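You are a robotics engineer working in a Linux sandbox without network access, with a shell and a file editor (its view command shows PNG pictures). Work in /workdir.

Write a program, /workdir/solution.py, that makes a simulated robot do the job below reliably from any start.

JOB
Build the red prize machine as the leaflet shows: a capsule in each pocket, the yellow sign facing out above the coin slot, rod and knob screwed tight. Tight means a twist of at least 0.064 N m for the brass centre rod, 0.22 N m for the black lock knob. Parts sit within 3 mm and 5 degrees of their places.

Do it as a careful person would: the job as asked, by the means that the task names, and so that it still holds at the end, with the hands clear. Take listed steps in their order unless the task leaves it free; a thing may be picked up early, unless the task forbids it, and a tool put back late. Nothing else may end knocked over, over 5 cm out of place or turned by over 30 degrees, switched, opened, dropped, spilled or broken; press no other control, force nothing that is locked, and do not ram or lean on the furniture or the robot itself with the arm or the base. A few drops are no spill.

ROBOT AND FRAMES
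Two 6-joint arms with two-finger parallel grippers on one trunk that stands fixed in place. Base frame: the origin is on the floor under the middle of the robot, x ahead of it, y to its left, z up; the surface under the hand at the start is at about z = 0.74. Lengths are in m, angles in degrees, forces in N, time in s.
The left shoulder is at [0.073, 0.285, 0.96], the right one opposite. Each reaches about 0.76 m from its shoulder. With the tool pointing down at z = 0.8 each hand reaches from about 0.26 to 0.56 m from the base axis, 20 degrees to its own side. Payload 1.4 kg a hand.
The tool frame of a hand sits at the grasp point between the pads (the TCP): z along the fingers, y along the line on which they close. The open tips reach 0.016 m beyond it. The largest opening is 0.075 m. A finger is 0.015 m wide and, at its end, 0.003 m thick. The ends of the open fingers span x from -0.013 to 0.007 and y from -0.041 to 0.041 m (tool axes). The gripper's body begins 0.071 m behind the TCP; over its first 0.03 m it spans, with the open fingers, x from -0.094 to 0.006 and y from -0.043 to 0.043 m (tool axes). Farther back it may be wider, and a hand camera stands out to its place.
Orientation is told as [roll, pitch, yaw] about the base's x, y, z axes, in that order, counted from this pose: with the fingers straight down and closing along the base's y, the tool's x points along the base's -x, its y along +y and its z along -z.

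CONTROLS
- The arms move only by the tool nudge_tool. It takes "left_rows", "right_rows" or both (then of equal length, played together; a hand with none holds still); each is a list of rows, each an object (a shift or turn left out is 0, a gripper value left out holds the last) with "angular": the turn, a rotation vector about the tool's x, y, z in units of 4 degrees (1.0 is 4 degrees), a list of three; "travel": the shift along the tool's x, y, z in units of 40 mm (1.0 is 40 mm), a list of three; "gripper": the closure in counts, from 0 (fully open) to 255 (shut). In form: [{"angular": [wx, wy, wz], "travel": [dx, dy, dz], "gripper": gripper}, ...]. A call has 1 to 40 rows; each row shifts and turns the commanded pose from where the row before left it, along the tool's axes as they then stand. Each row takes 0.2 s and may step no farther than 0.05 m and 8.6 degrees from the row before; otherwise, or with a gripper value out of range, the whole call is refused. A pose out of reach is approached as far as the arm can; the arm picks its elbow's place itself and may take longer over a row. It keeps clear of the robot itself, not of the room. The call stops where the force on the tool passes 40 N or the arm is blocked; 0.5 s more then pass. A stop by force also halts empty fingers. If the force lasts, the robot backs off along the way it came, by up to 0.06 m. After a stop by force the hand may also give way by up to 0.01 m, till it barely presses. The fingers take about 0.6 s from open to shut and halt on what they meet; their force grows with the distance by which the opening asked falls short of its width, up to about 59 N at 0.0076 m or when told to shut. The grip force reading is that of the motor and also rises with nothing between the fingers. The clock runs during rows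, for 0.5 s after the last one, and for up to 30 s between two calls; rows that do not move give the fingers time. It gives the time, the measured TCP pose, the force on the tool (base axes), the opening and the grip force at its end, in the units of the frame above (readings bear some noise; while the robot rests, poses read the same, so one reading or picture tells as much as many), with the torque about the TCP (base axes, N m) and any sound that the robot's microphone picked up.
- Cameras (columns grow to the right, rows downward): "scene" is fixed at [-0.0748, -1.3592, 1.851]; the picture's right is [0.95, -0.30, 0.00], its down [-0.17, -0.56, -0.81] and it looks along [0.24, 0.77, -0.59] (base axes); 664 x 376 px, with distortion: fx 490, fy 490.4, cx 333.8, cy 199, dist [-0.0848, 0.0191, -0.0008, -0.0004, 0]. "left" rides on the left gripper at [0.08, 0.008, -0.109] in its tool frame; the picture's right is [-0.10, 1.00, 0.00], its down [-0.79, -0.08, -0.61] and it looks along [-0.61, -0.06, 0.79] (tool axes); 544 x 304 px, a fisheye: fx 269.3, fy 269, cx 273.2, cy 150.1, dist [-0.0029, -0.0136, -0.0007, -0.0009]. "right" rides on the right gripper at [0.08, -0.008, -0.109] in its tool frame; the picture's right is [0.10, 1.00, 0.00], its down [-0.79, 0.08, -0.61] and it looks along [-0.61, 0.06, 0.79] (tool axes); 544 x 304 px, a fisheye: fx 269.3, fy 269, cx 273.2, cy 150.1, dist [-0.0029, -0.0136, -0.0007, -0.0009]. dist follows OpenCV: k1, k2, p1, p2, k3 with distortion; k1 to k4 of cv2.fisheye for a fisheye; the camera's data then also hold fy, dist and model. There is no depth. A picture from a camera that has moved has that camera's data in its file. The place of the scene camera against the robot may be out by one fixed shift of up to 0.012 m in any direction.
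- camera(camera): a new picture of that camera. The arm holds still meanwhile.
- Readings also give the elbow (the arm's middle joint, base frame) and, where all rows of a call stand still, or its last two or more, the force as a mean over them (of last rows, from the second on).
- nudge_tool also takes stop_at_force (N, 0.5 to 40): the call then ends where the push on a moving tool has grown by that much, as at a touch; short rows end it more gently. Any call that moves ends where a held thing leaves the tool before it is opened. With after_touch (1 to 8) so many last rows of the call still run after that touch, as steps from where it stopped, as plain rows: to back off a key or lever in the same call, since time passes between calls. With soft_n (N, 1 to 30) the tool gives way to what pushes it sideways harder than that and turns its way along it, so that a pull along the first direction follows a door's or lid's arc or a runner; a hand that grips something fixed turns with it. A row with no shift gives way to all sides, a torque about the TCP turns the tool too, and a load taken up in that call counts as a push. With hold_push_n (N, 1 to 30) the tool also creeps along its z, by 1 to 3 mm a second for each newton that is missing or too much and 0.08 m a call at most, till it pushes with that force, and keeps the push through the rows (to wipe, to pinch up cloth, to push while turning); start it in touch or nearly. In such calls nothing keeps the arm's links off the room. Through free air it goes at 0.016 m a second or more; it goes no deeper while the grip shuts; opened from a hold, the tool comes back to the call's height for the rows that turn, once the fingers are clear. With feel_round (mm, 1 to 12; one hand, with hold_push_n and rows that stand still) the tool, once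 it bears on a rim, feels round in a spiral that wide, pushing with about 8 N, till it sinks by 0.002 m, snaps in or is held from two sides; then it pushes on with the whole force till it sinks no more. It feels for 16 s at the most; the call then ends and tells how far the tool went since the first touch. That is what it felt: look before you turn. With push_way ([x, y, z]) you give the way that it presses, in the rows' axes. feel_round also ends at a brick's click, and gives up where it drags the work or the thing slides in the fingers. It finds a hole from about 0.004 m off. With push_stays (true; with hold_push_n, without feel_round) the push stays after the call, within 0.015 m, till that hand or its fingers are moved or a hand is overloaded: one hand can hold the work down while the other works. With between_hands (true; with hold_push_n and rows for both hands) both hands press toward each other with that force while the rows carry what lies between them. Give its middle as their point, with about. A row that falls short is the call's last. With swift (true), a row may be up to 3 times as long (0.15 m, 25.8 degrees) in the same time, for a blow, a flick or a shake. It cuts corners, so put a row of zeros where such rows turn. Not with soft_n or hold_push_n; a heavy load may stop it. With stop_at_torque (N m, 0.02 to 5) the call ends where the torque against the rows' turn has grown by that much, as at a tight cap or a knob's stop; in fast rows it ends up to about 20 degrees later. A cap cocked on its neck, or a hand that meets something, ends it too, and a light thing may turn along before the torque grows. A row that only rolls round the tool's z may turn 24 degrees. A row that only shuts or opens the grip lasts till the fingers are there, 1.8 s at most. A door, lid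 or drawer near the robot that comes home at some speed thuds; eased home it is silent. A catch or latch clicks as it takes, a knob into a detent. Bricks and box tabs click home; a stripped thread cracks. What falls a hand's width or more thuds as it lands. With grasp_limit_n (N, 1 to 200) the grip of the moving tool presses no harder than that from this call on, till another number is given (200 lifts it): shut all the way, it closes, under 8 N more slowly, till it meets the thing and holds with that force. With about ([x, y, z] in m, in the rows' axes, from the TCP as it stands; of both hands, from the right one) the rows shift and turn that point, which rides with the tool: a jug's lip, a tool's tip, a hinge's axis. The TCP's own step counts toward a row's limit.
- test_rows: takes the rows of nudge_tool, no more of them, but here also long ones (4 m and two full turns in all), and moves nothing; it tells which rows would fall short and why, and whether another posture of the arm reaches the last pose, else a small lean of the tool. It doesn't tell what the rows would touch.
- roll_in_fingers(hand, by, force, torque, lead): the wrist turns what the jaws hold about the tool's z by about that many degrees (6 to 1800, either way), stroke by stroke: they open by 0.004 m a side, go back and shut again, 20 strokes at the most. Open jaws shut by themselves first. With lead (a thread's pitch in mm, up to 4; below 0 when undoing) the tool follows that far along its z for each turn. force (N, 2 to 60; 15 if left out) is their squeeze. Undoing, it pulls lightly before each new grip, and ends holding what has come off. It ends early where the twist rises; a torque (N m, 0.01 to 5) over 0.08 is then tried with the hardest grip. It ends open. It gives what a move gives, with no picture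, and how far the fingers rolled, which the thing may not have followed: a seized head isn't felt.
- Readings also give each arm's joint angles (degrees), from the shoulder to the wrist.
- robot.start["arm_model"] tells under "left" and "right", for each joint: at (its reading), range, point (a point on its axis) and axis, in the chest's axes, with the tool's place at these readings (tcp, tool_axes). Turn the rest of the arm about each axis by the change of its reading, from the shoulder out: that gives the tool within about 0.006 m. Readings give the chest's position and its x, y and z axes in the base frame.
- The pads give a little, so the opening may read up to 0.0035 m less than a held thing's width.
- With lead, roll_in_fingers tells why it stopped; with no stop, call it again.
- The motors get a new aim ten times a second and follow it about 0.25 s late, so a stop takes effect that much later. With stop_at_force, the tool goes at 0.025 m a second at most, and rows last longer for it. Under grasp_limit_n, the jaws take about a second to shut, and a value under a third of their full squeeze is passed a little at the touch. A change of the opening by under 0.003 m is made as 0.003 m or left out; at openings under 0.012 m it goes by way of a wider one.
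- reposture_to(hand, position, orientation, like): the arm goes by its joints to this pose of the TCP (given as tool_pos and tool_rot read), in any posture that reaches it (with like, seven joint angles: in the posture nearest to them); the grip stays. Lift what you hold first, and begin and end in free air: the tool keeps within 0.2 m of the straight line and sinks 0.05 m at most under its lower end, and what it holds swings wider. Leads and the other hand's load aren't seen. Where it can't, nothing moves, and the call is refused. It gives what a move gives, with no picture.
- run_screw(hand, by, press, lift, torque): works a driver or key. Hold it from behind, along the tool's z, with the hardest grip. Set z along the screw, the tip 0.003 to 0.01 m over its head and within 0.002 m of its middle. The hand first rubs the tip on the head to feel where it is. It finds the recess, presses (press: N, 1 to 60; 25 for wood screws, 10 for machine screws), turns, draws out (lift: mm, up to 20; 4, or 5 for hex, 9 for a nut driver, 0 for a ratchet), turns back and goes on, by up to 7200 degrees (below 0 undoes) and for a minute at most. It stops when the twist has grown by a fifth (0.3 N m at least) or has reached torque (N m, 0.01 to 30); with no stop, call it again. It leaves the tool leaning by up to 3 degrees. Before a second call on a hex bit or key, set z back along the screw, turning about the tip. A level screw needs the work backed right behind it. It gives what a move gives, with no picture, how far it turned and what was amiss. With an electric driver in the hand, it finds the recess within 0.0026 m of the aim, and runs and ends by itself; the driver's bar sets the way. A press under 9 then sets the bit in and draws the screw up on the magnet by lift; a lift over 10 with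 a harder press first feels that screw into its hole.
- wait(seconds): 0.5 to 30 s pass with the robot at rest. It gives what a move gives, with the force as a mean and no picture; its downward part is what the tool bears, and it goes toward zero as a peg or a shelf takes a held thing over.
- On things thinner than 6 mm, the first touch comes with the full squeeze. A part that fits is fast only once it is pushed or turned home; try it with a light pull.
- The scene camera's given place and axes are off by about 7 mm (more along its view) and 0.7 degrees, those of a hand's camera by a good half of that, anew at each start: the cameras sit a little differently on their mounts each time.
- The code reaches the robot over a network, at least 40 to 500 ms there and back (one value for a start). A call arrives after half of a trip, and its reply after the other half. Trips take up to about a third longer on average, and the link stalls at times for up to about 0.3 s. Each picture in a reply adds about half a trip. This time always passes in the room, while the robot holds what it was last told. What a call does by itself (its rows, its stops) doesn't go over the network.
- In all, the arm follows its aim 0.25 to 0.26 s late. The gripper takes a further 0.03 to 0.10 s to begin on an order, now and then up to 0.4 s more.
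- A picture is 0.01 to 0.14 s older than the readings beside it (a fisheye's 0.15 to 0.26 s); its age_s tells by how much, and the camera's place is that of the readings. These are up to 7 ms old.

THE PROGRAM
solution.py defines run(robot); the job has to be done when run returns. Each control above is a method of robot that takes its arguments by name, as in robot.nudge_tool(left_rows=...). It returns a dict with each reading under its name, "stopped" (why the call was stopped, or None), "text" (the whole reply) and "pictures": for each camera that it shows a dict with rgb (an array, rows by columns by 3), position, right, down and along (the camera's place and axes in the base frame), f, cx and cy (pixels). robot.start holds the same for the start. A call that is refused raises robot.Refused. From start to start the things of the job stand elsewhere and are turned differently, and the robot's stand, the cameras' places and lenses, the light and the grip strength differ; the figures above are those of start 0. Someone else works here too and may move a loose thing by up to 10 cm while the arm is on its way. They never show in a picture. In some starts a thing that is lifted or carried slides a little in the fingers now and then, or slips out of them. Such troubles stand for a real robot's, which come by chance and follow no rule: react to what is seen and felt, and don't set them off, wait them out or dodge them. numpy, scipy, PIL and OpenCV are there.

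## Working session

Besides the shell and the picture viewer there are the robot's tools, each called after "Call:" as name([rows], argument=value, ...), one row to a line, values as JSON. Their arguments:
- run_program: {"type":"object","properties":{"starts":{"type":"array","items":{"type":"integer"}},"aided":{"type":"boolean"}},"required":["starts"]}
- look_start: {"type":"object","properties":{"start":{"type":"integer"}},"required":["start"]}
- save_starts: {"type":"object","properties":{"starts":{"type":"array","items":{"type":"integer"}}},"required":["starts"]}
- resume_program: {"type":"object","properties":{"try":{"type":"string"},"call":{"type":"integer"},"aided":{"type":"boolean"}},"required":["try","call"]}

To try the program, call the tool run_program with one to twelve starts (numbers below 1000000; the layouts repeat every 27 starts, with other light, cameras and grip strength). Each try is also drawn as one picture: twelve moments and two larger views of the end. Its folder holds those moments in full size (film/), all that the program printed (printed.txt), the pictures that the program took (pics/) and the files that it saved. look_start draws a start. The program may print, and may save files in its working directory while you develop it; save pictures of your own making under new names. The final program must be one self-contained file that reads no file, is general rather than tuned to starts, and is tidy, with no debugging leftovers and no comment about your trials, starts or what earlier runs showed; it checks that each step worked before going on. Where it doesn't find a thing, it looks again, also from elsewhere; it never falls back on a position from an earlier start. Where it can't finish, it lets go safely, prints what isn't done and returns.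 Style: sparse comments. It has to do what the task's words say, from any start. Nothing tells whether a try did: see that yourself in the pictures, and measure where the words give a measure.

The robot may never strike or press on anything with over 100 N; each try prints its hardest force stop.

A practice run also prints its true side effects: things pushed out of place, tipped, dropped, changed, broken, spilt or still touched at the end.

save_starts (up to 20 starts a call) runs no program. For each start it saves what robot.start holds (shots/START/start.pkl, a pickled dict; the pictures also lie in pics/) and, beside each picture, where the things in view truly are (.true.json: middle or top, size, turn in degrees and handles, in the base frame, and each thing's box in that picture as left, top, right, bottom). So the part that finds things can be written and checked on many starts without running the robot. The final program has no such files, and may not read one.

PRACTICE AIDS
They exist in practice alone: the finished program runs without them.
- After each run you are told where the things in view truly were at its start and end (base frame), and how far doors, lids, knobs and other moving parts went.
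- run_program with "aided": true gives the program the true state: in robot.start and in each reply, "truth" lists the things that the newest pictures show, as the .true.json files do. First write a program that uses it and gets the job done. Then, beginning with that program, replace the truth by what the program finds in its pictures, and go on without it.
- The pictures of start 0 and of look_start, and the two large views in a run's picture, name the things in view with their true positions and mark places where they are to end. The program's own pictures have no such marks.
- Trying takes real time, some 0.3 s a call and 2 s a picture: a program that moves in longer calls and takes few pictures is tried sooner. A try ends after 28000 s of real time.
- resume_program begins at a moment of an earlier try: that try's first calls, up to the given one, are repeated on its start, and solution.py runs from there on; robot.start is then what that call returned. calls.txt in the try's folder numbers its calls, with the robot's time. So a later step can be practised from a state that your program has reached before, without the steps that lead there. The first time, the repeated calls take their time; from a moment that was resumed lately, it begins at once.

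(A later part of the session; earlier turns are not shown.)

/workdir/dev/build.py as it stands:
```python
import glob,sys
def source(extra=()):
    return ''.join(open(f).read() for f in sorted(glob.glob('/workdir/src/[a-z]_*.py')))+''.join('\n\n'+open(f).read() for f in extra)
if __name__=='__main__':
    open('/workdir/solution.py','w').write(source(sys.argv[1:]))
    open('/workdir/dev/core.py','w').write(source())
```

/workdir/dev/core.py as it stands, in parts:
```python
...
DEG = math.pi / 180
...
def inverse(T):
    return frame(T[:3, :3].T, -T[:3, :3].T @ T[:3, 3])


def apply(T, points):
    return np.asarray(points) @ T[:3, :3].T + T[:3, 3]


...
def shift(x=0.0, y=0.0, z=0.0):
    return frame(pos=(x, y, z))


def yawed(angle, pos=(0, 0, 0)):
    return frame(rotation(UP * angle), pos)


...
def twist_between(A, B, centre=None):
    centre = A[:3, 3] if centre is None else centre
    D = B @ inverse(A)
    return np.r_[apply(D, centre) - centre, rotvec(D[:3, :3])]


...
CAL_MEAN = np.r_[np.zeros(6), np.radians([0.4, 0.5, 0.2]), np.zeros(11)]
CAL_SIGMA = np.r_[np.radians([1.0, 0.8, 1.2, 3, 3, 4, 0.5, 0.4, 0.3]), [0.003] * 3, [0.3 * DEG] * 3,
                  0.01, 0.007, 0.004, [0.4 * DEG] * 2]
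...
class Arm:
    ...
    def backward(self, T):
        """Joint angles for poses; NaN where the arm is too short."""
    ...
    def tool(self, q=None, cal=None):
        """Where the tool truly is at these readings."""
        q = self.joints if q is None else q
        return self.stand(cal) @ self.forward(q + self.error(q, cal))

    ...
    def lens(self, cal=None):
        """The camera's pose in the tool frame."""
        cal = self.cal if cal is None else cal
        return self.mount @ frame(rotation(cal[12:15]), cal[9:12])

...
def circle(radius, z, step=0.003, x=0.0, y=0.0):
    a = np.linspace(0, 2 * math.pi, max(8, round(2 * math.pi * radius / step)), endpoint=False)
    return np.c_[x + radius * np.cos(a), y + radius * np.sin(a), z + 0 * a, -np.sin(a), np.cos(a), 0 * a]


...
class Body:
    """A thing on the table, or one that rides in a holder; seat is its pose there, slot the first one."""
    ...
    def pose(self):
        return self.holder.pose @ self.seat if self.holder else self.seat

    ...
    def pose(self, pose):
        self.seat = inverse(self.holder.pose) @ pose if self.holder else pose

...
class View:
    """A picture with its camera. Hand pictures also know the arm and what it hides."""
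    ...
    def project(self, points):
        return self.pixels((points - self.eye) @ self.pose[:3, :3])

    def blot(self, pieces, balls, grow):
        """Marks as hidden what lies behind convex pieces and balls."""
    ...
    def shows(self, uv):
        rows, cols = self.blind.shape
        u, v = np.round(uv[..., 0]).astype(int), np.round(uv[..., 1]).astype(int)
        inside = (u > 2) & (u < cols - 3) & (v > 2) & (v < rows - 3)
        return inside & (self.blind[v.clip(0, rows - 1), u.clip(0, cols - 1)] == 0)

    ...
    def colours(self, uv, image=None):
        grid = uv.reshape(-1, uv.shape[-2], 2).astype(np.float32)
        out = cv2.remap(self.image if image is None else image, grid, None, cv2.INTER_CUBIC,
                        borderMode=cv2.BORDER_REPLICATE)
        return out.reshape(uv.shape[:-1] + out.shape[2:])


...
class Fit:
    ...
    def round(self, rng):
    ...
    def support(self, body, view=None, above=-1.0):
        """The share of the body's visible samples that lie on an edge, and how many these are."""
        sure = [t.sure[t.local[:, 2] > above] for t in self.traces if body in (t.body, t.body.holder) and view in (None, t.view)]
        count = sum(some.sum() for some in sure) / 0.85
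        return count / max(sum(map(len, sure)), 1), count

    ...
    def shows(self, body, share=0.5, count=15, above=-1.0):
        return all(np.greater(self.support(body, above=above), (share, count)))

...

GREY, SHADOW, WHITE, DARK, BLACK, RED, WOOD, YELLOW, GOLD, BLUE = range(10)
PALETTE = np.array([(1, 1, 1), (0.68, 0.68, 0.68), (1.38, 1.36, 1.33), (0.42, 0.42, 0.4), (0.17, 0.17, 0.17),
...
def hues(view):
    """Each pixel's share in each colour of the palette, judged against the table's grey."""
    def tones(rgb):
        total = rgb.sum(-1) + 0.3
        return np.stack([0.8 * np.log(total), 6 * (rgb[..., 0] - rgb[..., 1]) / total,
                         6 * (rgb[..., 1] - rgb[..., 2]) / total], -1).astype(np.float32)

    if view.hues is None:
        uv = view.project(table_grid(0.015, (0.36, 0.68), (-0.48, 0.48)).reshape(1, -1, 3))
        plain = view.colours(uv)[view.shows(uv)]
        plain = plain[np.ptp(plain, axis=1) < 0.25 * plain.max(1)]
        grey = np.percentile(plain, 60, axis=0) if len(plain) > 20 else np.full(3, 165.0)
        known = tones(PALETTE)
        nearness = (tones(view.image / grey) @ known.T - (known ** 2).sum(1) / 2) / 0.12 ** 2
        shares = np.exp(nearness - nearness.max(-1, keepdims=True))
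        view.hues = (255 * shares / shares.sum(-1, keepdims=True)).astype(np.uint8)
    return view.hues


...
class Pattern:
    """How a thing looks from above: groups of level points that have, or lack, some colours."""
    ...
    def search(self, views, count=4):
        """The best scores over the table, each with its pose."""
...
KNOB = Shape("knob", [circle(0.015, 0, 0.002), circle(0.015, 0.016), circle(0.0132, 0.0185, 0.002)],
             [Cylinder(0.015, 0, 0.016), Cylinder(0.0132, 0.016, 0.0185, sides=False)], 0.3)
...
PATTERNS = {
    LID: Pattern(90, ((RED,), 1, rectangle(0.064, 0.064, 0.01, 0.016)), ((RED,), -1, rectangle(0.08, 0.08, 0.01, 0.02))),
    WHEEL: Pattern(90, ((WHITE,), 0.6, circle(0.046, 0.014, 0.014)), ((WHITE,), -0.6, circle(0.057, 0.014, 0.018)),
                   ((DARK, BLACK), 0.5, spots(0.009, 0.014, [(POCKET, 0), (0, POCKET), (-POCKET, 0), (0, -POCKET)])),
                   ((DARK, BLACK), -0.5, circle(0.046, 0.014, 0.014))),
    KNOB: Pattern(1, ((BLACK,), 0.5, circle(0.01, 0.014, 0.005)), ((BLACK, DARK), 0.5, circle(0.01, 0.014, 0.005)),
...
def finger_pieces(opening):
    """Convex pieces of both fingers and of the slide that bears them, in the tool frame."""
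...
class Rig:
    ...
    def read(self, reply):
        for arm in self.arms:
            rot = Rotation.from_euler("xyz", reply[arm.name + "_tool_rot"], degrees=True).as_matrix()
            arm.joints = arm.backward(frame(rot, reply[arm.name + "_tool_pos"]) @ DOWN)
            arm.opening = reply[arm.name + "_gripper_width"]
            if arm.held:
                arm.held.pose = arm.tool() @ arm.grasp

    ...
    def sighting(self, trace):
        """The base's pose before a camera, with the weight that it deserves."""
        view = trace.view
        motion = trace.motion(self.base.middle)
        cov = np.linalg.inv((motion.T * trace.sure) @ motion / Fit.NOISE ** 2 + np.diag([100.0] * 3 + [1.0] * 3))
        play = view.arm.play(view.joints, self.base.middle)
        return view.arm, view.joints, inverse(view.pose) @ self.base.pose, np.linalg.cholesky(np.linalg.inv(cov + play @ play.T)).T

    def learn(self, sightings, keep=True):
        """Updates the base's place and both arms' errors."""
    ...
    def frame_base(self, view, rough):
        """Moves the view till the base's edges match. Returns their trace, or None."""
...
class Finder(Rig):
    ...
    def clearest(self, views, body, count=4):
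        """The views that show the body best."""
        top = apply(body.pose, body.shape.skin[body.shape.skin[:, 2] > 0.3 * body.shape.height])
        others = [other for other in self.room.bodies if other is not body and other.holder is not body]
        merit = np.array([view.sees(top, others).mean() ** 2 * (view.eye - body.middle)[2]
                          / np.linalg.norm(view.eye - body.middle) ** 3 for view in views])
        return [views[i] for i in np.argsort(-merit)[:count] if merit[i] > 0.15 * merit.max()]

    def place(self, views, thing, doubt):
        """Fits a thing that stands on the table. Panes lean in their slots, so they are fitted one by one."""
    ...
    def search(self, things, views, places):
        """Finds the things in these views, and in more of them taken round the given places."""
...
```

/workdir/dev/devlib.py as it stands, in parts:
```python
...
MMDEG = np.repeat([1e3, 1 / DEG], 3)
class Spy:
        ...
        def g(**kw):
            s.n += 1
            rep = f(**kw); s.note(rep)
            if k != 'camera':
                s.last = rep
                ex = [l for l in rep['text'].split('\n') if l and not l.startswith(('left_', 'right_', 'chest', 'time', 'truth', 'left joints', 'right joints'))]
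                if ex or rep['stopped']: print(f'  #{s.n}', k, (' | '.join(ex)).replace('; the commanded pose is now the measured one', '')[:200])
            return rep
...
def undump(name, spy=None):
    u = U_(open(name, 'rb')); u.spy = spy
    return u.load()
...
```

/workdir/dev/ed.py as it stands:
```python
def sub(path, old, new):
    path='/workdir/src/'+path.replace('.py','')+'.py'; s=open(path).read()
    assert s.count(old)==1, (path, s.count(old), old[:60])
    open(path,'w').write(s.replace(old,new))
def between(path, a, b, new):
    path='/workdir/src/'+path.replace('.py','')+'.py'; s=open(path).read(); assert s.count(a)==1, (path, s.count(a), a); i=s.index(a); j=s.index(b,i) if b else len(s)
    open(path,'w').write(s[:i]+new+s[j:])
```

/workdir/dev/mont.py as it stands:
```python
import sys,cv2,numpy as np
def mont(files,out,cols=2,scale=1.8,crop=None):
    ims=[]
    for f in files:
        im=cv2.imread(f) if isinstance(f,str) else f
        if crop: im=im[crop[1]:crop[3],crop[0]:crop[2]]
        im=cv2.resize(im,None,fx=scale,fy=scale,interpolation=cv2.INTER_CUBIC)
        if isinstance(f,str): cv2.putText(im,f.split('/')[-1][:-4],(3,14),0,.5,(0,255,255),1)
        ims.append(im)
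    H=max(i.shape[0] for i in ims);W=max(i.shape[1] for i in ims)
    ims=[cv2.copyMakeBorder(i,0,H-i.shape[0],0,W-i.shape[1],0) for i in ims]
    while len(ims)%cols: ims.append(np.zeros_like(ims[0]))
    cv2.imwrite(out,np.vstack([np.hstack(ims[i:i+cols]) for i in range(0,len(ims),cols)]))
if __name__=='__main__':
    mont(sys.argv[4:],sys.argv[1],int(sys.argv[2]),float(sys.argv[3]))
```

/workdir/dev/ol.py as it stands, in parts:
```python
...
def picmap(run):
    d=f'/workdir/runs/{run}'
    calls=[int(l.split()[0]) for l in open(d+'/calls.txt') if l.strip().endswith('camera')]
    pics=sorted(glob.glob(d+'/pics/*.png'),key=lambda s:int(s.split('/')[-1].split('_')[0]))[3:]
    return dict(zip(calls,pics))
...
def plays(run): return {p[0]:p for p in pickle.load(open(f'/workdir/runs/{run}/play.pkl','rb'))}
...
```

View /tmp/a.png

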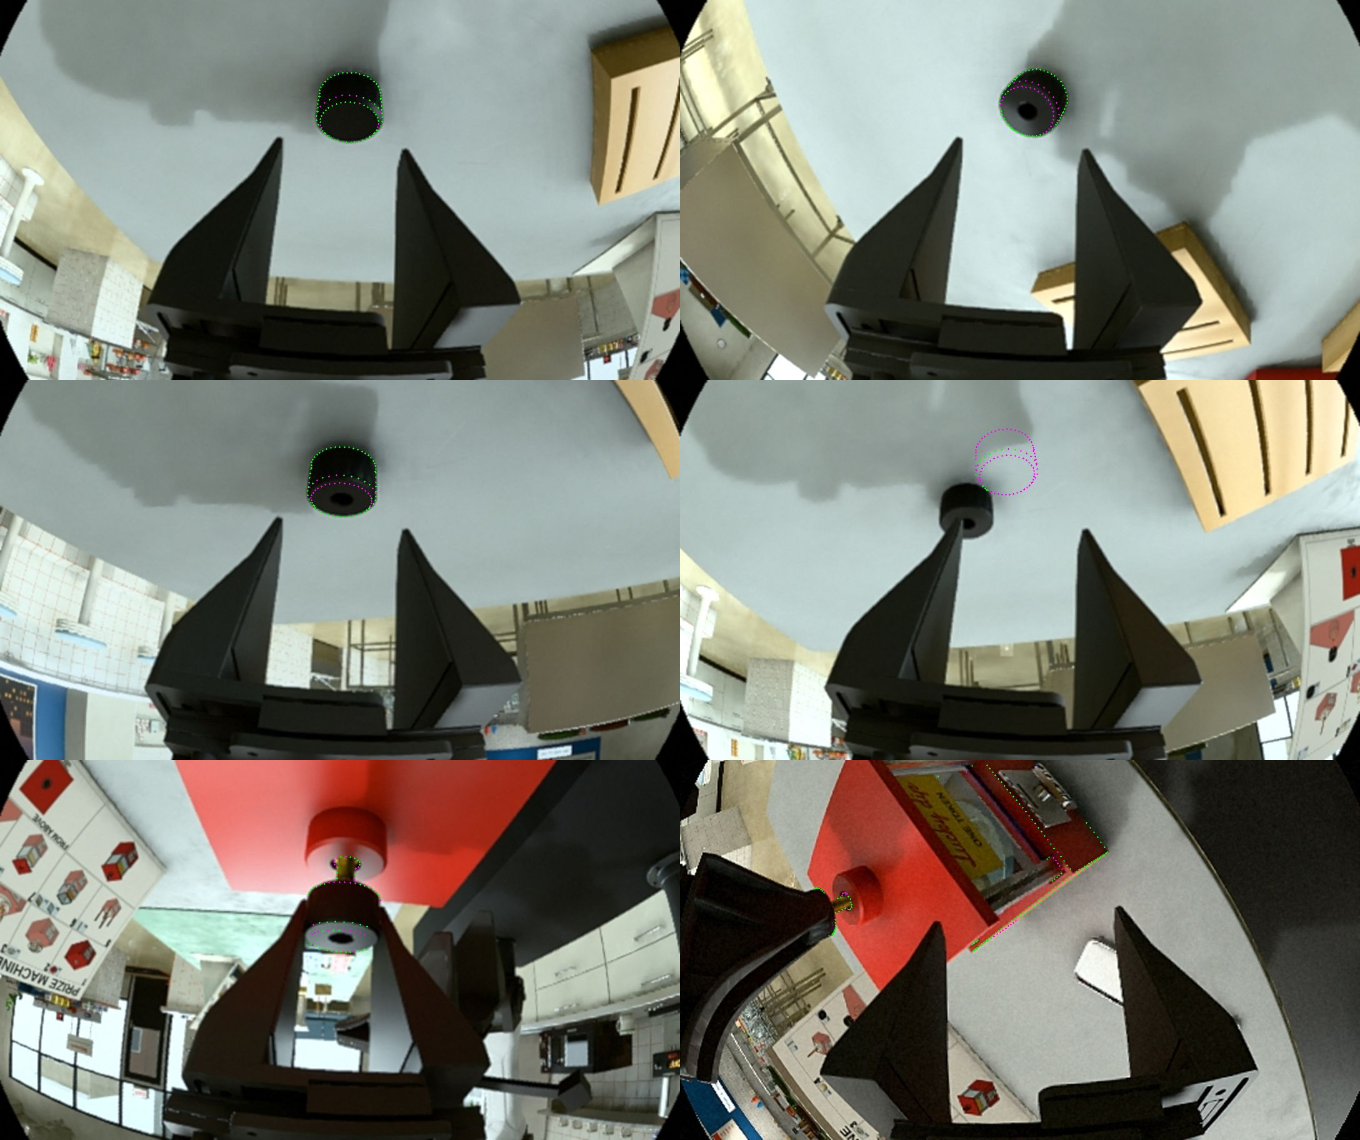

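```bash
cd /workdir && grep -H "slipped out\|left the tool" runs/02[6-9]*/log.txt runs/03*/log.txt | sed 's/nudge_tool stopped in row//; s/runs.//; s/.log.txt//' | cut -c1-110; cat dev/slips.py; awk '/ck lid/{f=1} f' runs/034_start110/log.txt | cut -c1-110 | head -40;  awk '/ck lid/{f=1} f' runs/032_start84/log.txt | cut -c1-110 | head -30
```

```text
027_start8:  #623 nudge_tool heard: thud, thud | stopped in row 21 (right hand): the held thing left the tool
027_start8:    raise Trouble(f"the {part.name} slipped out of the fingers")
027_start8:<run_path>.Trouble: the rod slipped out of the fingers
028_start10:  #92  4 (right hand): the held thing left the tool
028_start10:  #115  4 (left hand): the held thing left the tool
028_start10:  #159  1 (left hand): the held thing left the tool
028_start10:  #223  5 (right hand): the held thing left the tool
028_start10:  #247  4 (right hand): the held thing left the tool
028_start10:  #268  3 (right hand): the held thing left the tool
028_start10:  #290  3 (right hand): the held thing left the tool
031_start62:  #122  1 (left hand): the held thing left the tool
031_start62:  #1304  18 (left hand): the held thing left the tool
031_start70:  #84  4 (right hand): the held thing left the tool
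031_start80:  #123  1 (left hand): the held thing left the tool
032_start77:  #73  2 (left hand): the held thing left the tool
032_start78:  #83  2 (left hand): the held thing left the tool
032_start79:  #88  1 (right hand): the held thing left the tool
032_start84:  #937  8 (right hand): the held thing left the tool
034_start108:  #767  5 (right hand): the held thing left the tool
034_start108:#768 trouble the knob slipped out of the fingers
import sys,glob,re
for f in sorted(glob.glob(f'/workdir/runs/{sys.argv[1]}*/log.txt'),key=lambda s:(len(s),s)):
    L=open(f).read().split('\n'); first=False
    for i,l in enumerate(L):
        w=l.split()
        if len(w)>1 and w[1]=='fetch': first=True
        if len(w)>1 and w[1]=='slip':
            sc=[(float(a),float(b)) for a,b in re.findall(r'(-?\d+)\((-?\d+)\)',l)]
            k=max(range(len(sc)),key=lambda j:sc[j][0]); h=L[i+1].split()
            e=[float(x) for x in h[h.index('err')+1:h.index('err')+4]] if 'err' in h else None
            if h[1]=='hover' and (abs(sc[k][1])>4 or (first and h[2]!='knob' and (e is None or abs(e[2])>3))): print(f.split('/')[-2][9:],'F' if first else '-',w[0],' '.join(w[2:]),h[2],e)
            first=False
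[ck lid call 862 t=2213 cpu=71]
#865 confirm knob 0.81/82
#865 fetch knob right tilt 30
#868 confirm knob 0.86/84
#879 slip 23(-3) 3(0)
#879 hover knob 0.85/48 0.87/13 -0.1 -0.5 31.5 -1.7 1.0 -0.2
#885 hover knob 0.88/52 0.90/9 1.0 -0.3 9.2 1.1 -0.7 -0.1
#888 hover knob 0.84/48 0.99/9 -0.8 0.1 9.3 0.0 -0.2 -0.2
#891 hover knob 0.88/52 0.69/11 1.2 -0.3 8.4 -0.2 -0.2 -0.1
#892 low -0.6 0.6 -0.7 1.3 -0.1 0.1 -0.2
#893 low -4.6 0.4 -0.5 0.9 -0.3 0.3 -0.3
#901 stroke 284.2 28.6 0.0 -124.5 0.0 0.0
#907 stroke 443.6 28.8 0.0 -124.3 0.0 0.0
#913 stroke 603.1 29.0 0.0 -124.6 0.0 0.0
#919 stroke 762.4 28.6 0.0 -124.3 0.0 0.0
#927 stroke 921.7 28.8 0.0 -124.3 0.0 0.0
#933 stroke 1080.8 29.0 0.0 -124.1 0.0 0.0
#940 stroke 1240.4 28.8 0.0 -124.6 0.0 0.0
#946 stroke 1400.2 28.6 0.0 -124.8 0.0 0.0
#954 stroke 1559.3 29.0 0.0 -124.1 0.0 0.0
#960 stroke 1718.9 28.8 0.0 -124.6 0.0 0.0
#967 stroke 1877.8 28.8 0.0 -123.9 0.0 0.0
#973 stroke 2037.4 28.8 0.0 -124.7 0.0 0.0
#984 trouble the knob does not come tight
#986 confirm knob 0.92/97
#986 fetch knob right tilt 20
#991 confirm knob 0.90/91
  #1003 nudge_tool stopped in row 7 (right hand): the torque grew by the amount asked
#1003 stroke 159.0 28.8 0.0 -4.6 0.0 0.0
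  #1010 nudge_tool stopped in row 4 (right hand): the torque grew by the amount asked
#1010 stroke 170.2 28.8 0.0 18.7 0.0 0.0
  #1017 nudge_tool stopped in row 3 (right hand): the torque grew by the amount asked
#1017 stroke 173.5 28.6 0.0 26.8 0.0 0.0
  #1024 nudge_tool stopped in row 4 (right hand): the torque grew by the amount asked
#1024 stroke 177.9 28.6 0.0 25.5 0.0 0.0
  #1031 nudge_tool stopped in row 4 (right hand): the torque grew by the amount asked
#1031 stroke 183.4 28.6 0.0 24.5 0.0 0.0
#1040 inspect knob 0.85/86 0.64/62 0.0 -0.9 1.0 0.2 0.0 0.0
#1040 wide knob 0.87/87 0.63/61 0.1 -2.1 1.3 0.1 0.1 0.0
[ck knob call 1040 t=2718 cpu=75]
[ck lid call 807 t=1962 cpu=111]
#810 confirm knob 0.92/95 err -2.4 1.0 -0.2 tilt 0
#810 fetch knob right tilt 30
#814 confirm knob 0.93/91 err -2.1 0.4 -0.2 tilt 0
#824 slip 35(-1) 17(0)
#824 hover knob 0.93/58 0.91/22 -3.2 -0.7 33.0 -0.5 0.6 0.1
#831 hover knob 0.92/57 0.99/22 0.8 0.6 9.2 0.1 -0.1 0.1
#835 hover knob 0.90/56 0.94/22 -0.5 -0.0 9.3 0.0 0.1 -0.0
#836 low 0.3 0.6 0.3 1.7 -0.0 -0.1 0.0
#837 low -3.7 0.0 -0.4 1.1 -0.0 -0.2 -0.1
#838 low -7.7 0.3 0.1 0.9 -0.1 -0.6 -0.2
#846 stroke 284.3 28.9 0.0 -129.9 0.0 0.0
#853 stroke 438.9 28.6 0.0 -129.6 0.0 0.0
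#860 stroke 593.3 28.6 0.0 -129.4 0.0 0.0
#866 stroke 747.5 28.6 0.0 -129.2 0.0 0.0
#872 stroke 901.7 28.9 0.0 -129.3 0.0 0.0
#879 stroke 1056.4 28.9 0.0 -129.6 0.0 0.0
#885 stroke 1211.4 28.9 0.0 -130.0 0.0 0.0
#892 stroke 1365.9 28.9 0.0 -129.5 0.0 0.0
#898 stroke 1520.6 28.6 0.0 -129.7 0.0 0.0
#905 stroke 1675.5 28.6 0.0 -129.9 0.0 0.0
#911 stroke 1829.6 28.6 0.0 -129.2 0.0 0.0
#917 stroke 1984.0 28.9 0.0 -129.3 0.0 0.0
#923 stroke 2138.5 28.9 0.0 -129.6 0.0 0.0
  #930 nudge_tool stopped in row 12 (right hand): the torque grew by the amount asked
#930 stroke 2214.7 28.6 0.0 -51.2 0.0 0.0
  #937 nudge_tool stopped in row 8 (right hand): the held thing left the tool
#937 stroke 2264.1 0.0 0.0 -24.3 0.0 0.0
  #945 nudge_tool stopped in row 4 (right hand): the torque grew by the amount asked
#945 stroke 2279.3 28.6 0.0 9.8 0.0 0.0
```

```bash
cd /workdir && python3 dev/slips.py 032 | cut -c1-150; python3 dev/slips.py 034 | cut -c1-150; cat > /tmp/k1.py <<'E'
exec(open('/workdir/dev/ol.py').read())
n,r=undump('/workdir/runs/034_start108/ck_lid.pkl'); P=plays('034_start108'); arm=r.right
for i in range(760,770):
    if i in P:
        p=P[i]; T=arm.tool(p[4]); print(i,T[:3,3]*1e3,twist_between(arm.tool(p[2]),T)*MMDEG,p[5],p[7])
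E
python3 /tmp/k1.py; sed -n 763,769p runs/034_start108/calls.txt; grep -B12 -A3 "#623 " runs/027_start8/log.txt | cut -c1-120
```

```text
77 F #729 32(-5) -17(1) -17(2) sign [-0.6, 1.3, -2.2]
78 F #718 -6(-0) 68(7) 69(7) pane [-0.1, 1.5, -1.1]
78 F #792 172(5) 167(5) lid [-1.2, 1.1, -0.7]
79 F #616 85(6) 81(7) 83(7) pane [0.6, -0.8, -0.2]
85 F #617 83(5) 78(5) 36(11) pane [-0.5, 0.6, -1.7]
85 - #751 158(5) lid [0.8, 1.2, -0.8]
116 F #530 74(-1) 79(5) 84(10) 84(14) 100(18) 90(23) post [0.7, 0.3, -0.4]
119 F #179 127(8) 125(8) wheel [-0.2, 0.6, -0.4]
121 F #774 84(7) 66(7) 79(7) pane [0.5, 1.2, -0.8]
124 F #158 154(9) 149(9) wheel [-0.2, 0.7, 0.4]
124 F #318 21(-0) 22(6) 22(8) 46(19) 50(19) 37(22) 23(26) rod [-0.5, 0.3, -1.6]
124 F #687 74(6) 75(6) 75(6) pane [0.7, 0.4, 0.1]
760 [ 597.25 -418.72  793.04] [ 0.83  0.33  4.16  0.07 -0.38 -0.22] [-4.5, 0.2, -0.6] 0.05
761 [ 597.   -419.56  791.17] [ 0.58 -0.51  2.29  0.08 -0.09 -0.02] [0.5, 0.0, 0.3] 0.05
763 [ 599.3  -418.26  767.48] [ 1.5  -0.74  5.05  0.07 -0.27 -0.02] [-0.4, -0.2, -0.2] 0.05
764 [ 597.93 -416.99  761.19] [0.13 0.53 0.76 0.1  0.02 0.08] [-0.6, -0.3, 1.1] 0.05
765 [ 599.48 -417.26  763.21] [ 1.68  0.26  2.78 -0.03 -0.46 -0.05] [0.6, 0.2, 2.3] 0.0288
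766 [ 597.88 -417.42  804.74] [ 0.08  0.1  -5.69  0.24  0.41 -0.09] [0.4, -0.4, -1.3] 0.0288
767 [ 598.22 -351.31  849.23] [ 266.87 -321.23 -168.99   -0.21   -0.54  -76.56] [-1.1, 0.2, -0.6] 0.0004
768 [ 598.52 -350.79  850.43] [ 0.3   0.52  1.2  -0.   -0.    0.1 ] [-0.6, 0.6, 0.2] 0.0504
769 [ 593.4  -356.48  806.63] [ 1.76  0.66  1.78 -0.34  0.07  0.32] [-0.5, 0.3, 0.1] 0.0504
763 1809.7 s nudge_tool
764 1814.2 s nudge_tool
765 1816.0 s nudge_tool
766 1818.6 s nudge_tool
767 1820.9 s nudge_tool
768 1822.3 s nudge_tool
769 1824.3 s nudge_tool
#593 hover rod 0.85/40 0.31/24 -2.1 1.1 30.1 0.2 0.5 0.0 err -4.6 -0.7 -6.1 tilt 13
#594 low 21.1 0.2 0.7 23.1 0.0 0.2 -0.1
#595 low 12.1 3.7 -2.1 18.7 -0.6 -0.9 -0.0
#596 low -3.0 7.6 -5.6 8.9 -1.4 -1.9 0.0
#600 hover rod 0.76/35 0.34/27 -4.5 -0.8 28.7 -1.4 1.9 0.3 err -6.2 -0.9 -6.7 tilt 16
#605 hover rod 0.80/36 0.28/22 -1.3 -0.7 30.4 -0.2 0.8 -0.0 err -6.0 -0.6 -7.4 tilt 13
#611 hover rod 0.83/38 0.29/23 -1.8 1.4 29.3 0.3 0.4 0.2 err -6.1 -0.4 -6.3 tilt 13
#617 hover rod 0.83/38 0.31/24 -3.7 0.1 29.0 -0.0 1.1 0.1 err -5.6 -1.3 -6.0 tilt 13
#618 low 20.0 0.3 -0.6 23.4 0.1 -0.1 -0.1
#619 low 11.0 3.1 -2.1 16.7 -0.5 -0.9 0.0
#620 low -3.0 6.8 -4.2 9.0 -1.0 -2.0 0.1
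#622 trouble the rod does not go in
  #623 nudge_tool heard: thud, thud | stopped in row 21 (right hand): the held thing left the tool
Traceback (most recent call last):
  File "solution.py", line 1933, in mount
    seat = self.insert(arm, seat, self.anchors(part, seat))
```

```bash
cd /workdir && cat > /tmp/k2.py <<'E'
exec(open('/workdir/dev/ol.py').read())
def load(f):
    d=json.load(open(f[:-4]+'.json')); d['rgb']=cv2.imread(f)[:,:,::-1].copy(); return View(d)
ims=[]
for f in sorted(glob.glob('/workdir/runs/034_start125/pics/*.png'))[3:]:
    v=load(f); u=v.project(np.array([.428,-.23,.75]))
    if 20<u[0]<524 and 20<u[1]<284:
        x0=int(np.clip(u[0]-50,0,444)); y0=int(np.clip(u[1]-50,0,204))
        im=cv2.resize(v.rgb[y0:y0+100,x0:x0+100,::-1],None,fx=1.8,fy=1.8); cv2.putText(im,f.split('/')[-1][:-4],(3,14),0,.5,(0,255,255),1); ims.append(im)
mont(ims,'/tmp/a.png',8,1)
E
python3 /tmp/k2.py
```

```text
(no output)
```

View /tmp/a.png

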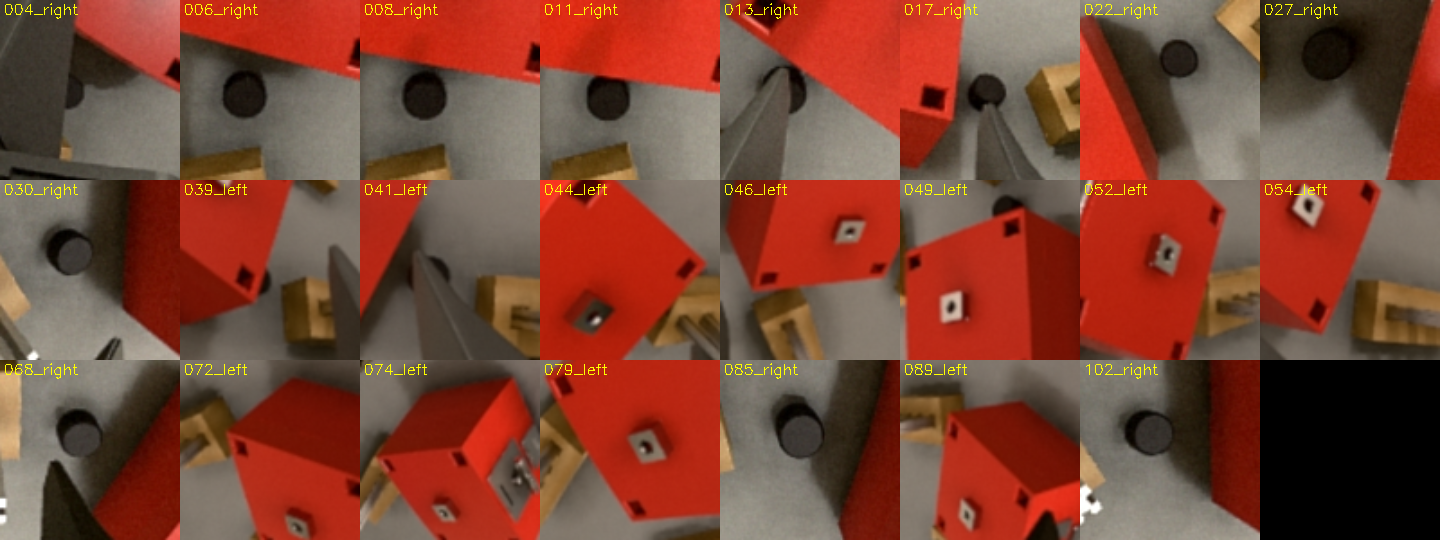

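```bash
cd /workdir && cat dev/sv.py; sed -n 120,215p src/c_vis.py
```

```text
exec(open('/workdir/dev/lay.py').read().split("if __name__")[0])
import glob
SETS={int(p.split('start')[1].split('/')[0]):p for p in sorted(glob.glob('/workdir/runs/02[45]_start*/ck_survey.pkl'))}
def load(n):
    _,r=undump(SETS[n]); r.base.holder=None; r.base.seat=r.base.__dict__.pop('pose'); return r
def truth_of(r,n):
    bodies=list(r.room.bodies); T=T0truth(n%27); B=tpose([t for t in T if 'base' in t['name']][0])
    k=round(wrap(heading(B)-heading(r.base.pose))/(math.pi/2)); keep=r.base.pose
    r.base.pose=keep@yawed(k*math.pi/2); populate(r,None,T); r.truebase=r.base.pose; r.base.pose=keep; r.room.bodies=bodies
    return r.P
View.hues=None
        self.weight, self.tint, self.grain = weight, tint, grain
        self.skin = np.vstack([solid.skin() for solid in solids])
        self.middle = (self.skin.min(0) + self.skin.max(0)) / 2
        self.size = np.linalg.norm(self.skin - self.middle, axis=1).max()
        self.height = self.skin[:, 2].max()
        rim = np.unique((self.skin * [1, 1, 0]).round(3), axis=0)
        self.foot = np.vstack([rim, 0.6 * rim[::3], 0.25 * rim[::8]])


class Body:
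    """A thing on the table, or one that rides in a holder; seat is its pose there, slot the first one."""

    def __init__(self, shape, seat=None, holder=None):
        self.name, self.shape, self.holder = shape.name, shape, holder
        self.seat = self.slot = seat

    @property
    def pose(self):
        return self.holder.pose @ self.seat if self.holder else self.seat

    @pose.setter
    def pose(self, pose):
        self.seat = inverse(self.holder.pose) @ pose if self.holder else pose

    @property
    def pos(self):
        return self.pose[:3, 3]

    @property
    def middle(self):
        return apply(self.pose, self.shape.middle)

    @property
    def skin(self):
        return apply(self.pose, self.shape.skin)

    def distance(self, points):
        local = apply(inverse(self.pose), points)
        return np.min([solid.distance(local) for solid in self.shape.solids], axis=0)

    def hides(self, eye, points, grow):
        back = inverse(self.pose)
        eye, points = apply(back, eye), apply(back, points)
        hidden = np.zeros(len(points), bool)
        for solid in self.shape.solids:
            if not solid.clear:
                hidden |= solid.hides(eye, points, grow)
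            elif isinstance(solid, Box) and abs(unit(eye - solid.centre)[1]) < 0.15:
                hidden |= solid.hides(eye, points, 0.0007)  # seen edge on, a pane is a mirror
        return hidden


# ---------------------------------------------------------------- pictures

class View:
    """A picture with its camera. Hand pictures also know the arm and what it hides."""

    def __init__(self, picture):
        self.rgb = picture["rgb"]
        self.image = cv2.GaussianBlur(self.rgb.astype(np.float32), (0, 0), 0.6)
        u, _, v = np.linalg.svd(np.array([picture["right"], picture["down"], picture["along"]]).T)
        self.pose = frame(u @ v, picture["position"])
        self.focal = np.array([picture["f"], picture["fy"]])
        self.centre = np.array([picture["cx"], picture["cy"]])
        self.dist = np.array(picture["dist"])
        self.fisheye = picture["model"] == "fisheye"
        rows, cols = np.indices(self.rgb.shape[:2])
        rim = 1.06 * self.focal[0] if self.fisheye else np.inf
        self.blind = (np.hypot(cols - self.centre[0], rows - self.centre[1]) > rim).astype(np.uint8)
        self.arm = self.joints = self.hues = None

    @property
    def eye(self):
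        return self.pose[:3, 3]

    def pixels(self, local):
        r = np.hypot(local[..., 0], local[..., 1]) + 1e-12
        k = self.dist
        if self.fisheye:
            t = np.minimum(np.arctan2(r, local[..., 2]), 1.5)
            bent = t * (1 + t * t * (k[0] + t * t * (k[1] + t * t * (k[2] + t * t * k[3]))))
        else:
            t = np.minimum(r / np.maximum(local[..., 2], 1e-6), 1.5)
            bent = t * (1 + t * t * (k[0] + t * t * k[1]))
        return local[..., :2] * (bent / r)[..., None] * self.focal + self.centre

    def project(self, points):
        return self.pixels((points - self.eye) @ self.pose[:3, :3])

    def blot(self, pieces, balls, grow):
        """Marks as hidden what lies behind convex pieces and balls."""
        mask = np.zeros_like(self.blind)
        for piece in pieces:
            local = (piece - self.eye) @ self.pose[:3, :3]
            if local[:, 2].min() > 0.005:
                cv2.fillConvexPoly(mask, cv2.convexHull(self.pixels(local).round().astype(np.int32)), 1)
```

```bash
cd /workdir && cat > dev/kn.py <<'E'
exec(open('/workdir/dev/ol.py').read())
KN={12:(461,-519),21:(507,-406),5:(330,-221),2:(572,-380),8:(369,8),10:(509,-159),11:(501,-372),13:(330,-273),15:(489,-282),17:(428,-230),22:(424,-480),26:(345,-236),0:(531,-381)}
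def loadview(f,r,opening=0.075):
    d=json.load(open(f[:-4]+'.json')); d['rgb']=cv2.imread(f)[:,:,::-1].copy(); v=View(d)
    arm=r.left if 'left' in f else r.right
    v.arm,v.joints=arm,arm.backward(v.pose@inverse(arm.mount)); v.pose=arm.tool(v.joints)@arm.lens()
    v.blot([apply(arm.tool(v.joints),p) for p in finger_pieces(opening)],[],9)
    return v
def survey(run):
    d=f'/workdir/runs/{run}'; own=os.path.exists(d+'/ck_prepare.pkl')
    n,r=undump((d if own else '/workdir/runs/034_start110')+'/ck_prepare.pkl')
    if not own:
        for a in r.arms: a.cal=CAL_MEAN.copy()
    last=int([l for l in open(d+'/log.txt') if ' spot ' in l][0].split()[0][1:])
    views=[loadview(f,r) for c,f in picmap(run).items() if c<=last][1:]
    if not own:
        r.room.bodies=[r.base]; r.base.pose=B=yawed(166*DEG,(.441,-.103,.74))@shift(y=.011); S=[]
        r.belief=np.r_[np.zeros(3),CAL_MEAN,CAL_MEAN]; r.doubt=np.diag(np.r_[1,1,1,CAL_SIGMA,CAL_SIGMA]**2); r.calibrated=False
        for v in views:
            t=r.frame_base(v,True)
            if t: S.append(r.sighting(t))
        r.learn(S)
        for v in views: v.pose=v.arm.tool(v.joints)@v.arm.lens()
    return r,views
E
cat > /tmp/k3.py <<'E'
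exec(open('/workdir/dev/kn.py').read())
old=Pattern.level
def level2(views, points, colours):
    total, weights = 0.0, 0.5
    for view in views:
        uv, rays = view.project(points), view.eye - points
        squares = (rays ** 2).sum(-1)
        weight = view.shows(uv) * np.maximum(rays[..., 2] / np.sqrt(squares) - 0.3, 0) / squares ** 2 / 4
        if RED not in colours: weight=weight*(view.colours(uv, np.ascontiguousarray(hues(view)[..., RED])) < 128)
        total = total + weight * view.colours(uv, hues(view)[..., list(colours)].sum(-1, dtype=np.float32) / 255)
        weights = weights + weight
    return (total / weights).astype(np.float32)
A=PATTERNS[KNOB]
B=Pattern(1, ((BLACK,), 0.5, circle(0.01, 0.014, 0.005)), ((BLACK, DARK), 0.5, circle(0.01, 0.014, 0.005)),
                  ((BLACK, DARK), -0.5, circle(0.024, 0.014, 0.012)),((BLACK,), -0.5, circle(0.024, 0.014, 0.012)))
for d in sorted(glob.glob('/workdir/runs/034_*')):
    run=d.split('/')[-1]; r,views=survey(run); print(run,KN.get(int(run[9:])%27))
    for lv,P in ((old,A),(level2,A),(level2,B)):
        Pattern.level=staticmethod(lv)
        print('   ',' '.join('%.2f(%d,%d)'%(s,p[0,3]*1e3,p[1,3]*1e3) for s,p in P.search(views)))
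E
time python3 /tmp/k3.py
```

```text
034_start108 (531, -381)
    0.76(519,-379) 0.48(189,-232) 0.43(207,-448) 0.41(459,553)
    0.76(519,-379) 0.48(189,-232) 0.43(207,-448) 0.41(459,553)
    0.74(522,-379) 0.50(186,-229) 0.46(282,-262) 0.44(207,-448)
034_start110 (572, -380)
    0.87(561,-379) 0.47(552,142) 0.45(591,148) 0.42(543,181)
    0.87(561,-379) 0.47(552,142) 0.45(591,148) 0.43(339,-94)
    0.85(564,-379) 0.55(552,142) 0.54(345,-100) 0.53(411,-142)
034_start113 (330, -221)
    0.83(330,-223) 0.60(207,-247) 0.50(192,16) 0.47(261,-163)
    0.83(330,-223) 0.60(207,-247) 0.50(192,16) 0.47(261,-163)
    0.84(330,-223) 0.62(207,-247) 0.49(348,-100) 0.48(195,16)
034_start115 None
    0.81(480,-382) 0.41(657,61) 0.38(624,85) 0.36(648,121)
    0.81(480,-382) 0.41(657,61) 0.39(465,-46) 0.38(624,85)
    0.83(483,-385) 0.48(411,-52) 0.45(462,-46) 0.45(657,58)
034_start116 (369, 8)
    0.77(366,10) 0.49(189,13) 0.42(249,-109) 0.42(210,-82)
    0.77(366,10) 0.49(189,13) 0.42(249,-109) 0.42(210,-82)
    0.78(369,7) 0.45(189,13) 0.45(246,-115) 0.44(420,124)
034_start118 (509, -159)
    0.67(504,-160) 0.53(189,-7) 0.48(189,-115) 0.41(189,58)
    0.67(504,-160) 0.53(189,-7) 0.48(189,-115) 0.41(189,58)
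    0.67(504,-160) 0.51(189,-7) 0.46(189,-115) 0.42(312,169)
034_start119 (501, -372)
    0.91(495,-373) 0.54(393,-55) 0.53(432,-37) 0.53(453,-73)
    0.91(495,-373) 0.54(393,-55) 0.53(432,-37) 0.53(453,-73)
    0.90(492,-370) 0.57(396,-55) 0.55(432,-37) 0.55(414,-94)
034_start120 (461, -519)
    0.79(453,-517) 0.56(462,-88) 0.53(513,-118) 0.48(474,-127)
    0.79(453,-517) 0.56(462,-88) 0.55(654,-184) 0.53(513,-118)
    0.82(453,-517) 0.65(474,-127) 0.60(639,-184) 0.59(462,-88)
034_start121 (330, -273)
    0.84(327,-271) 0.47(570,94) 0.45(561,133) 0.45(609,100)
    0.84(327,-271) 0.47(570,94) 0.45(561,133) 0.45(609,100)
    0.83(327,-271) 0.59(570,94) 0.50(468,-88) 0.49(561,133)
034_start124 None
    0.87(495,-508) 0.50(435,148) 0.44(468,97) 0.35(315,529)
    0.87(495,-508) 0.50(435,148) 0.44(468,97) 0.37(831,-97)
    0.87(495,-508) 0.52(435,148) 0.47(492,-196) 0.46(468,97)
034_start125 (428, -230)
    0.49(519,97) 0.44(531,58) 0.43(570,67) 0.40(399,-439)
    0.49(519,97) 0.49(459,-199) 0.46(378,-184) 0.45(531,58)
    0.58(531,58) 0.56(381,-184) 0.55(453,-196) 0.50(519,97)
034_start129 (507, -406)
    0.83(498,-400) 0.44(507,223) 0.42(219,-154) 0.41(189,-100)
    0.83(498,-400) 0.44(507,223) 0.42(219,-154) 0.41(189,-100)
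    0.82(498,-400) 0.45(219,-151) 0.45(507,184) 0.44(507,223)
real	0m29.823s
user	0m29.175s
sys	0m0.352s
```

```bash
cd /workdir && cat > /tmp/k4.py <<'E'
exec(open('/workdir/dev/kn.py').read())
r,views=survey('034_start125'); c=np.array([.428,-.23,.74])
k=Body(KNOB,shift(*c)); r.room.bodies.append(k); f=r.place(r.clearest(views,k),k,1.0); print(k.pos*1e3,f.support(k)); c=k.pos
for v in views:
    i=v.project(c+circle(0.01,0.014,0.005)[:,:3]); o=v.project(c+circle(0.026,0.014,0.012)[:,:3])
    if v.shows(i).any():
        H=hues(v); g=lambda uv:np.array([v.colours(uv[None],np.ascontiguousarray(H[...,j])).mean()/255 for j in range(10)])
        ray=v.eye-c; w=max(ray[2]/np.linalg.norm(ray)-.3,0)/(ray@ray)**2/4
        print(v.arm.name,'w %.0f'%w,v.shows(i).mean().round(1),v.colours(i[None]).mean((0,1)).round(),g(i),g(o)[:6])
E
python3 /tmp/k4.py
```

```text
[ 426.42 -230.72  740.  ] (np.float64(0.8266295889452769), np.float64(345.53116817912576))
right w 12 1.0 [28. 21. 15.] [0. 0. 0. 0. 1. 0. 0. 0. 0. 0.] [0.   0.46 0.   0.33 0.21 0.  ]
right w 11 1.0 [28. 21. 15.] [0. 0. 0. 0. 1. 0. 0. 0. 0. 0.] [0.01 0.55 0.   0.27 0.03 0.1 ]
right w 10 1.0 [31. 23. 16.] [0. 0. 0. 0. 1. 0. 0. 0. 0. 0.] [0.   0.5  0.   0.16 0.   0.22]
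right w 4 0.5 [36. 29. 22.] [0. 0. 0. 0. 1. 0. 0. 0. 0. 0.] [0.02 0.48 0.   0.39 0.1  0.  ]
right w 14 1.0 [61. 56. 52.] [0.   0.   0.   0.28 0.72 0.   0.   0.   0.   0.  ] [0.   0.04 0.   0.41 0.55 0.  ]
right w 6 1.0 [38. 30. 24.] [0. 0. 0. 0. 1. 0. 0. 0. 0. 0.] [0.   0.38 0.   0.41 0.2  0.  ]
right w 20 1.0 [20. 14.  5.] [0. 0. 0. 0. 1. 0. 0. 0. 0. 0.] [0.   0.   0.   0.33 0.67 0.  ]
right w 9 1.0 [57. 53. 48.] [0.   0.   0.   0.39 0.61 0.   0.   0.   0.   0.  ] [0.   0.28 0.   0.35 0.37 0.  ]
left w 2 1.0 [117.  25.  12.] [0.   0.   0.   0.   0.03 0.97 0.   0.   0.   0.  ] [0.01 0.23 0.   0.11 0.   0.55]
left w 2 1.0 [178.  31.  10.] [0. 0. 0. 0. 0. 1. 0. 0. 0. 0.] [0.   0.   0.   0.02 0.04 0.93]
left w 1 1.0 [189.  40.  20.] [0. 0. 0. 0. 0. 1. 0. 0. 0. 0.] [0. 0. 0. 0. 0. 1.]
left w 2 1.0 [80. 25. 15.] [0.   0.   0.   0.   0.46 0.54 0.   0.   0.   0.  ] [0.03 0.3  0.   0.19 0.   0.44]
left w 1 1.0 [167.  32.  13.] [0. 0. 0. 0. 0. 1. 0. 0. 0. 0.] [0.07 0.07 0.   0.   0.   0.8 ]
left w 2 1.0 [182.  39.  20.] [0. 0. 0. 0. 0. 1. 0. 0. 0. 0.] [0.   0.1  0.   0.11 0.   0.79]
left w 1 1.0 [174.  35.  17.] [0. 0. 0. 0. 0. 1. 0. 0. 0. 0.] [0. 0. 0. 0. 0. 1.]
right w 9 0.6 [61. 56. 50.] [0.   0.   0.   0.47 0.53 0.   0.   0.   0.   0.  ] [0.   0.23 0.   0.35 0.41 0.  ]
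```

```bash
cd /workdir && cat > /tmp/e.py <<'E'
exec(open('/workdir/dev/ed.py').read())
sub('c_wfind','GREY, SHADOW, WHITE, DARK, BLACK, RED, WOOD, YELLOW, GOLD, BLUE = range(10)','GREY, SHADOW, WHITE, DARK, BLACK, RED, WOOD, YELLOW, GOLD, BLUE, DIMNESS = range(11)')
sub('c_wfind','''"""Each pixel's share in each colour of the palette, judged against the table's grey."""''','''"""Each pixel's share in each colour of the palette, and its dimness, judged against the table's grey."""''')
sub('c_wfind','''        view.hues = (255 * shares / shares.sum(-1, keepdims=True)).astype(np.uint8)
''','''        dimness = np.clip(np.log(grey.max() / (view.image.max(-1) + 4)) / 3, 0, 1)
        view.hues = (255 * np.dstack([shares / shares.sum(-1, keepdims=True), dimness])).astype(np.uint8)
''')
E
python3 /tmp/e.py; cat > /tmp/k3.py <<'E'
exec(open('/workdir/dev/kn.py').read())
A=PATTERNS[KNOB]; I=circle(0.009, 0.014, 0.005)
B=Pattern(1, ((DIMNESS,), 2, I), ((DIMNESS,), -2, circle(0.024, 0.014, 0.012)))
C=Pattern(1, ((DIMNESS,), 1.5, I), ((DIMNESS,), -1.5, circle(0.024, 0.014, 0.012)),((BLACK,DARK),0.2,I),((RED,WHITE,WOOD),-0.3,circle(0.024, 0.014, 0.012)))
for d in sorted(glob.glob('/workdir/runs/034_*')):
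    run=d.split('/')[-1]; r,views=survey(run); print(run,KN.get(int(run[9:])%27))
    for P in (B,C):
        print('   ',' '.join('%.2f(%d,%d)'%(s,p[0,3]*1e3,p[1,3]*1e3) for s,p in P.search(views,6)))
E
time python3 /tmp/k3.py
```

```text
034_start108 (531, -381)
    0.95(522,-376) 0.50(186,-61) 0.49(186,-223) 0.47(450,553) 0.46(549,31) 0.46(186,-34)
    0.90(522,-379) 0.49(186,-61) 0.46(186,-223) 0.45(186,-34) 0.42(186,37) 0.40(441,553)
034_start110 (572, -380)
    0.93(561,-379) 0.60(552,142) 0.52(591,148) 0.52(543,181) 0.39(375,-277) 0.37(564,-241)
    0.89(561,-379) 0.46(552,142) 0.40(591,148) 0.38(543,181) 0.37(375,-277) 0.36(195,4)
034_start113 (330, -221)
    0.78(327,-220) 0.61(195,16) 0.58(348,-100) 0.54(207,-247) 0.49(261,-139) 0.46(384,-121)
    0.77(330,-217) 0.55(195,16) 0.49(201,-244) 0.43(348,-100) 0.41(195,88) 0.36(219,28)
034_start115 None
    0.81(477,-382) 0.50(624,85) 0.50(654,61) 0.45(648,121) 0.32(192,130) 0.30(258,-241)
    0.78(477,-382) 0.41(657,58) 0.40(624,85) 0.32(648,121) 0.29(300,-250) 0.25(321,-490)
034_start116 (369, 8)
    0.74(366,7) 0.50(420,124) 0.49(192,13) 0.48(453,100) 0.45(210,-76) 0.43(444,157)
    0.74(366,7) 0.48(195,4) 0.39(282,-34) 0.37(420,124) 0.36(453,100) 0.33(225,-58)
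034_start118 (509, -159)
    0.78(501,-157) 0.66(189,-10) 0.60(189,-115) 0.50(312,169) 0.48(267,-166) 0.48(258,-25)
    0.76(501,-160) 0.54(189,-10) 0.50(189,-115) 0.41(312,169) 0.39(258,-25) 0.38(348,142)
034_start119 (501, -372)
    0.81(492,-370) 0.60(396,-55) 0.59(414,-91) 0.59(432,-37) 0.57(453,-73) 0.49(195,-118)
    0.80(492,-370) 0.45(414,-94) 0.44(195,-118) 0.44(393,-55) 0.44(453,-73) 0.39(432,-34)
034_start120 (461, -519)
    0.99(453,-517) 0.76(474,-127) 0.72(462,-85) 0.65(513,-118) 0.61(504,-76) 0.56(192,-166)
    0.92(453,-517) 0.60(474,-127) 0.57(462,-88) 0.50(513,-118) 0.47(189,-172) 0.46(504,-76)
034_start121 (330, -273)
    0.81(327,-277) 0.61(570,94) 0.52(561,133) 0.52(609,100) 0.50(189,16) 0.50(189,-217)
    0.80(327,-277) 0.50(189,40) 0.48(570,91) 0.47(195,10) 0.42(561,133) 0.40(189,-217)
034_start124 None
    0.92(489,-502) 0.61(435,148) 0.52(468,97) 0.52(429,109) 0.51(186,-1) 0.44(477,136)
    0.87(489,-502) 0.46(435,148) 0.45(186,4) 0.41(468,97) 0.38(312,541) 0.37(504,-523)
034_start125 (428, -230)
    0.61(420,-232) 0.58(531,58) 0.53(519,97) 0.50(570,67) 0.41(189,-70) 0.38(561,109)
    0.61(420,-232) 0.45(531,58) 0.41(189,-70) 0.40(519,97) 0.39(570,67) 0.37(390,-406)
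034_start129 (507, -406)
    0.95(495,-397) 0.52(219,-157) 0.51(507,223) 0.51(507,184) 0.48(222,-121) 0.47(189,-85)
    0.90(495,-397) 0.53(219,-148) 0.52(219,-121) 0.51(192,-130) 0.47(189,-85) 0.38(213,19)
real	0m24.858s
user	0m24.554s
sys	0m0.276s
```

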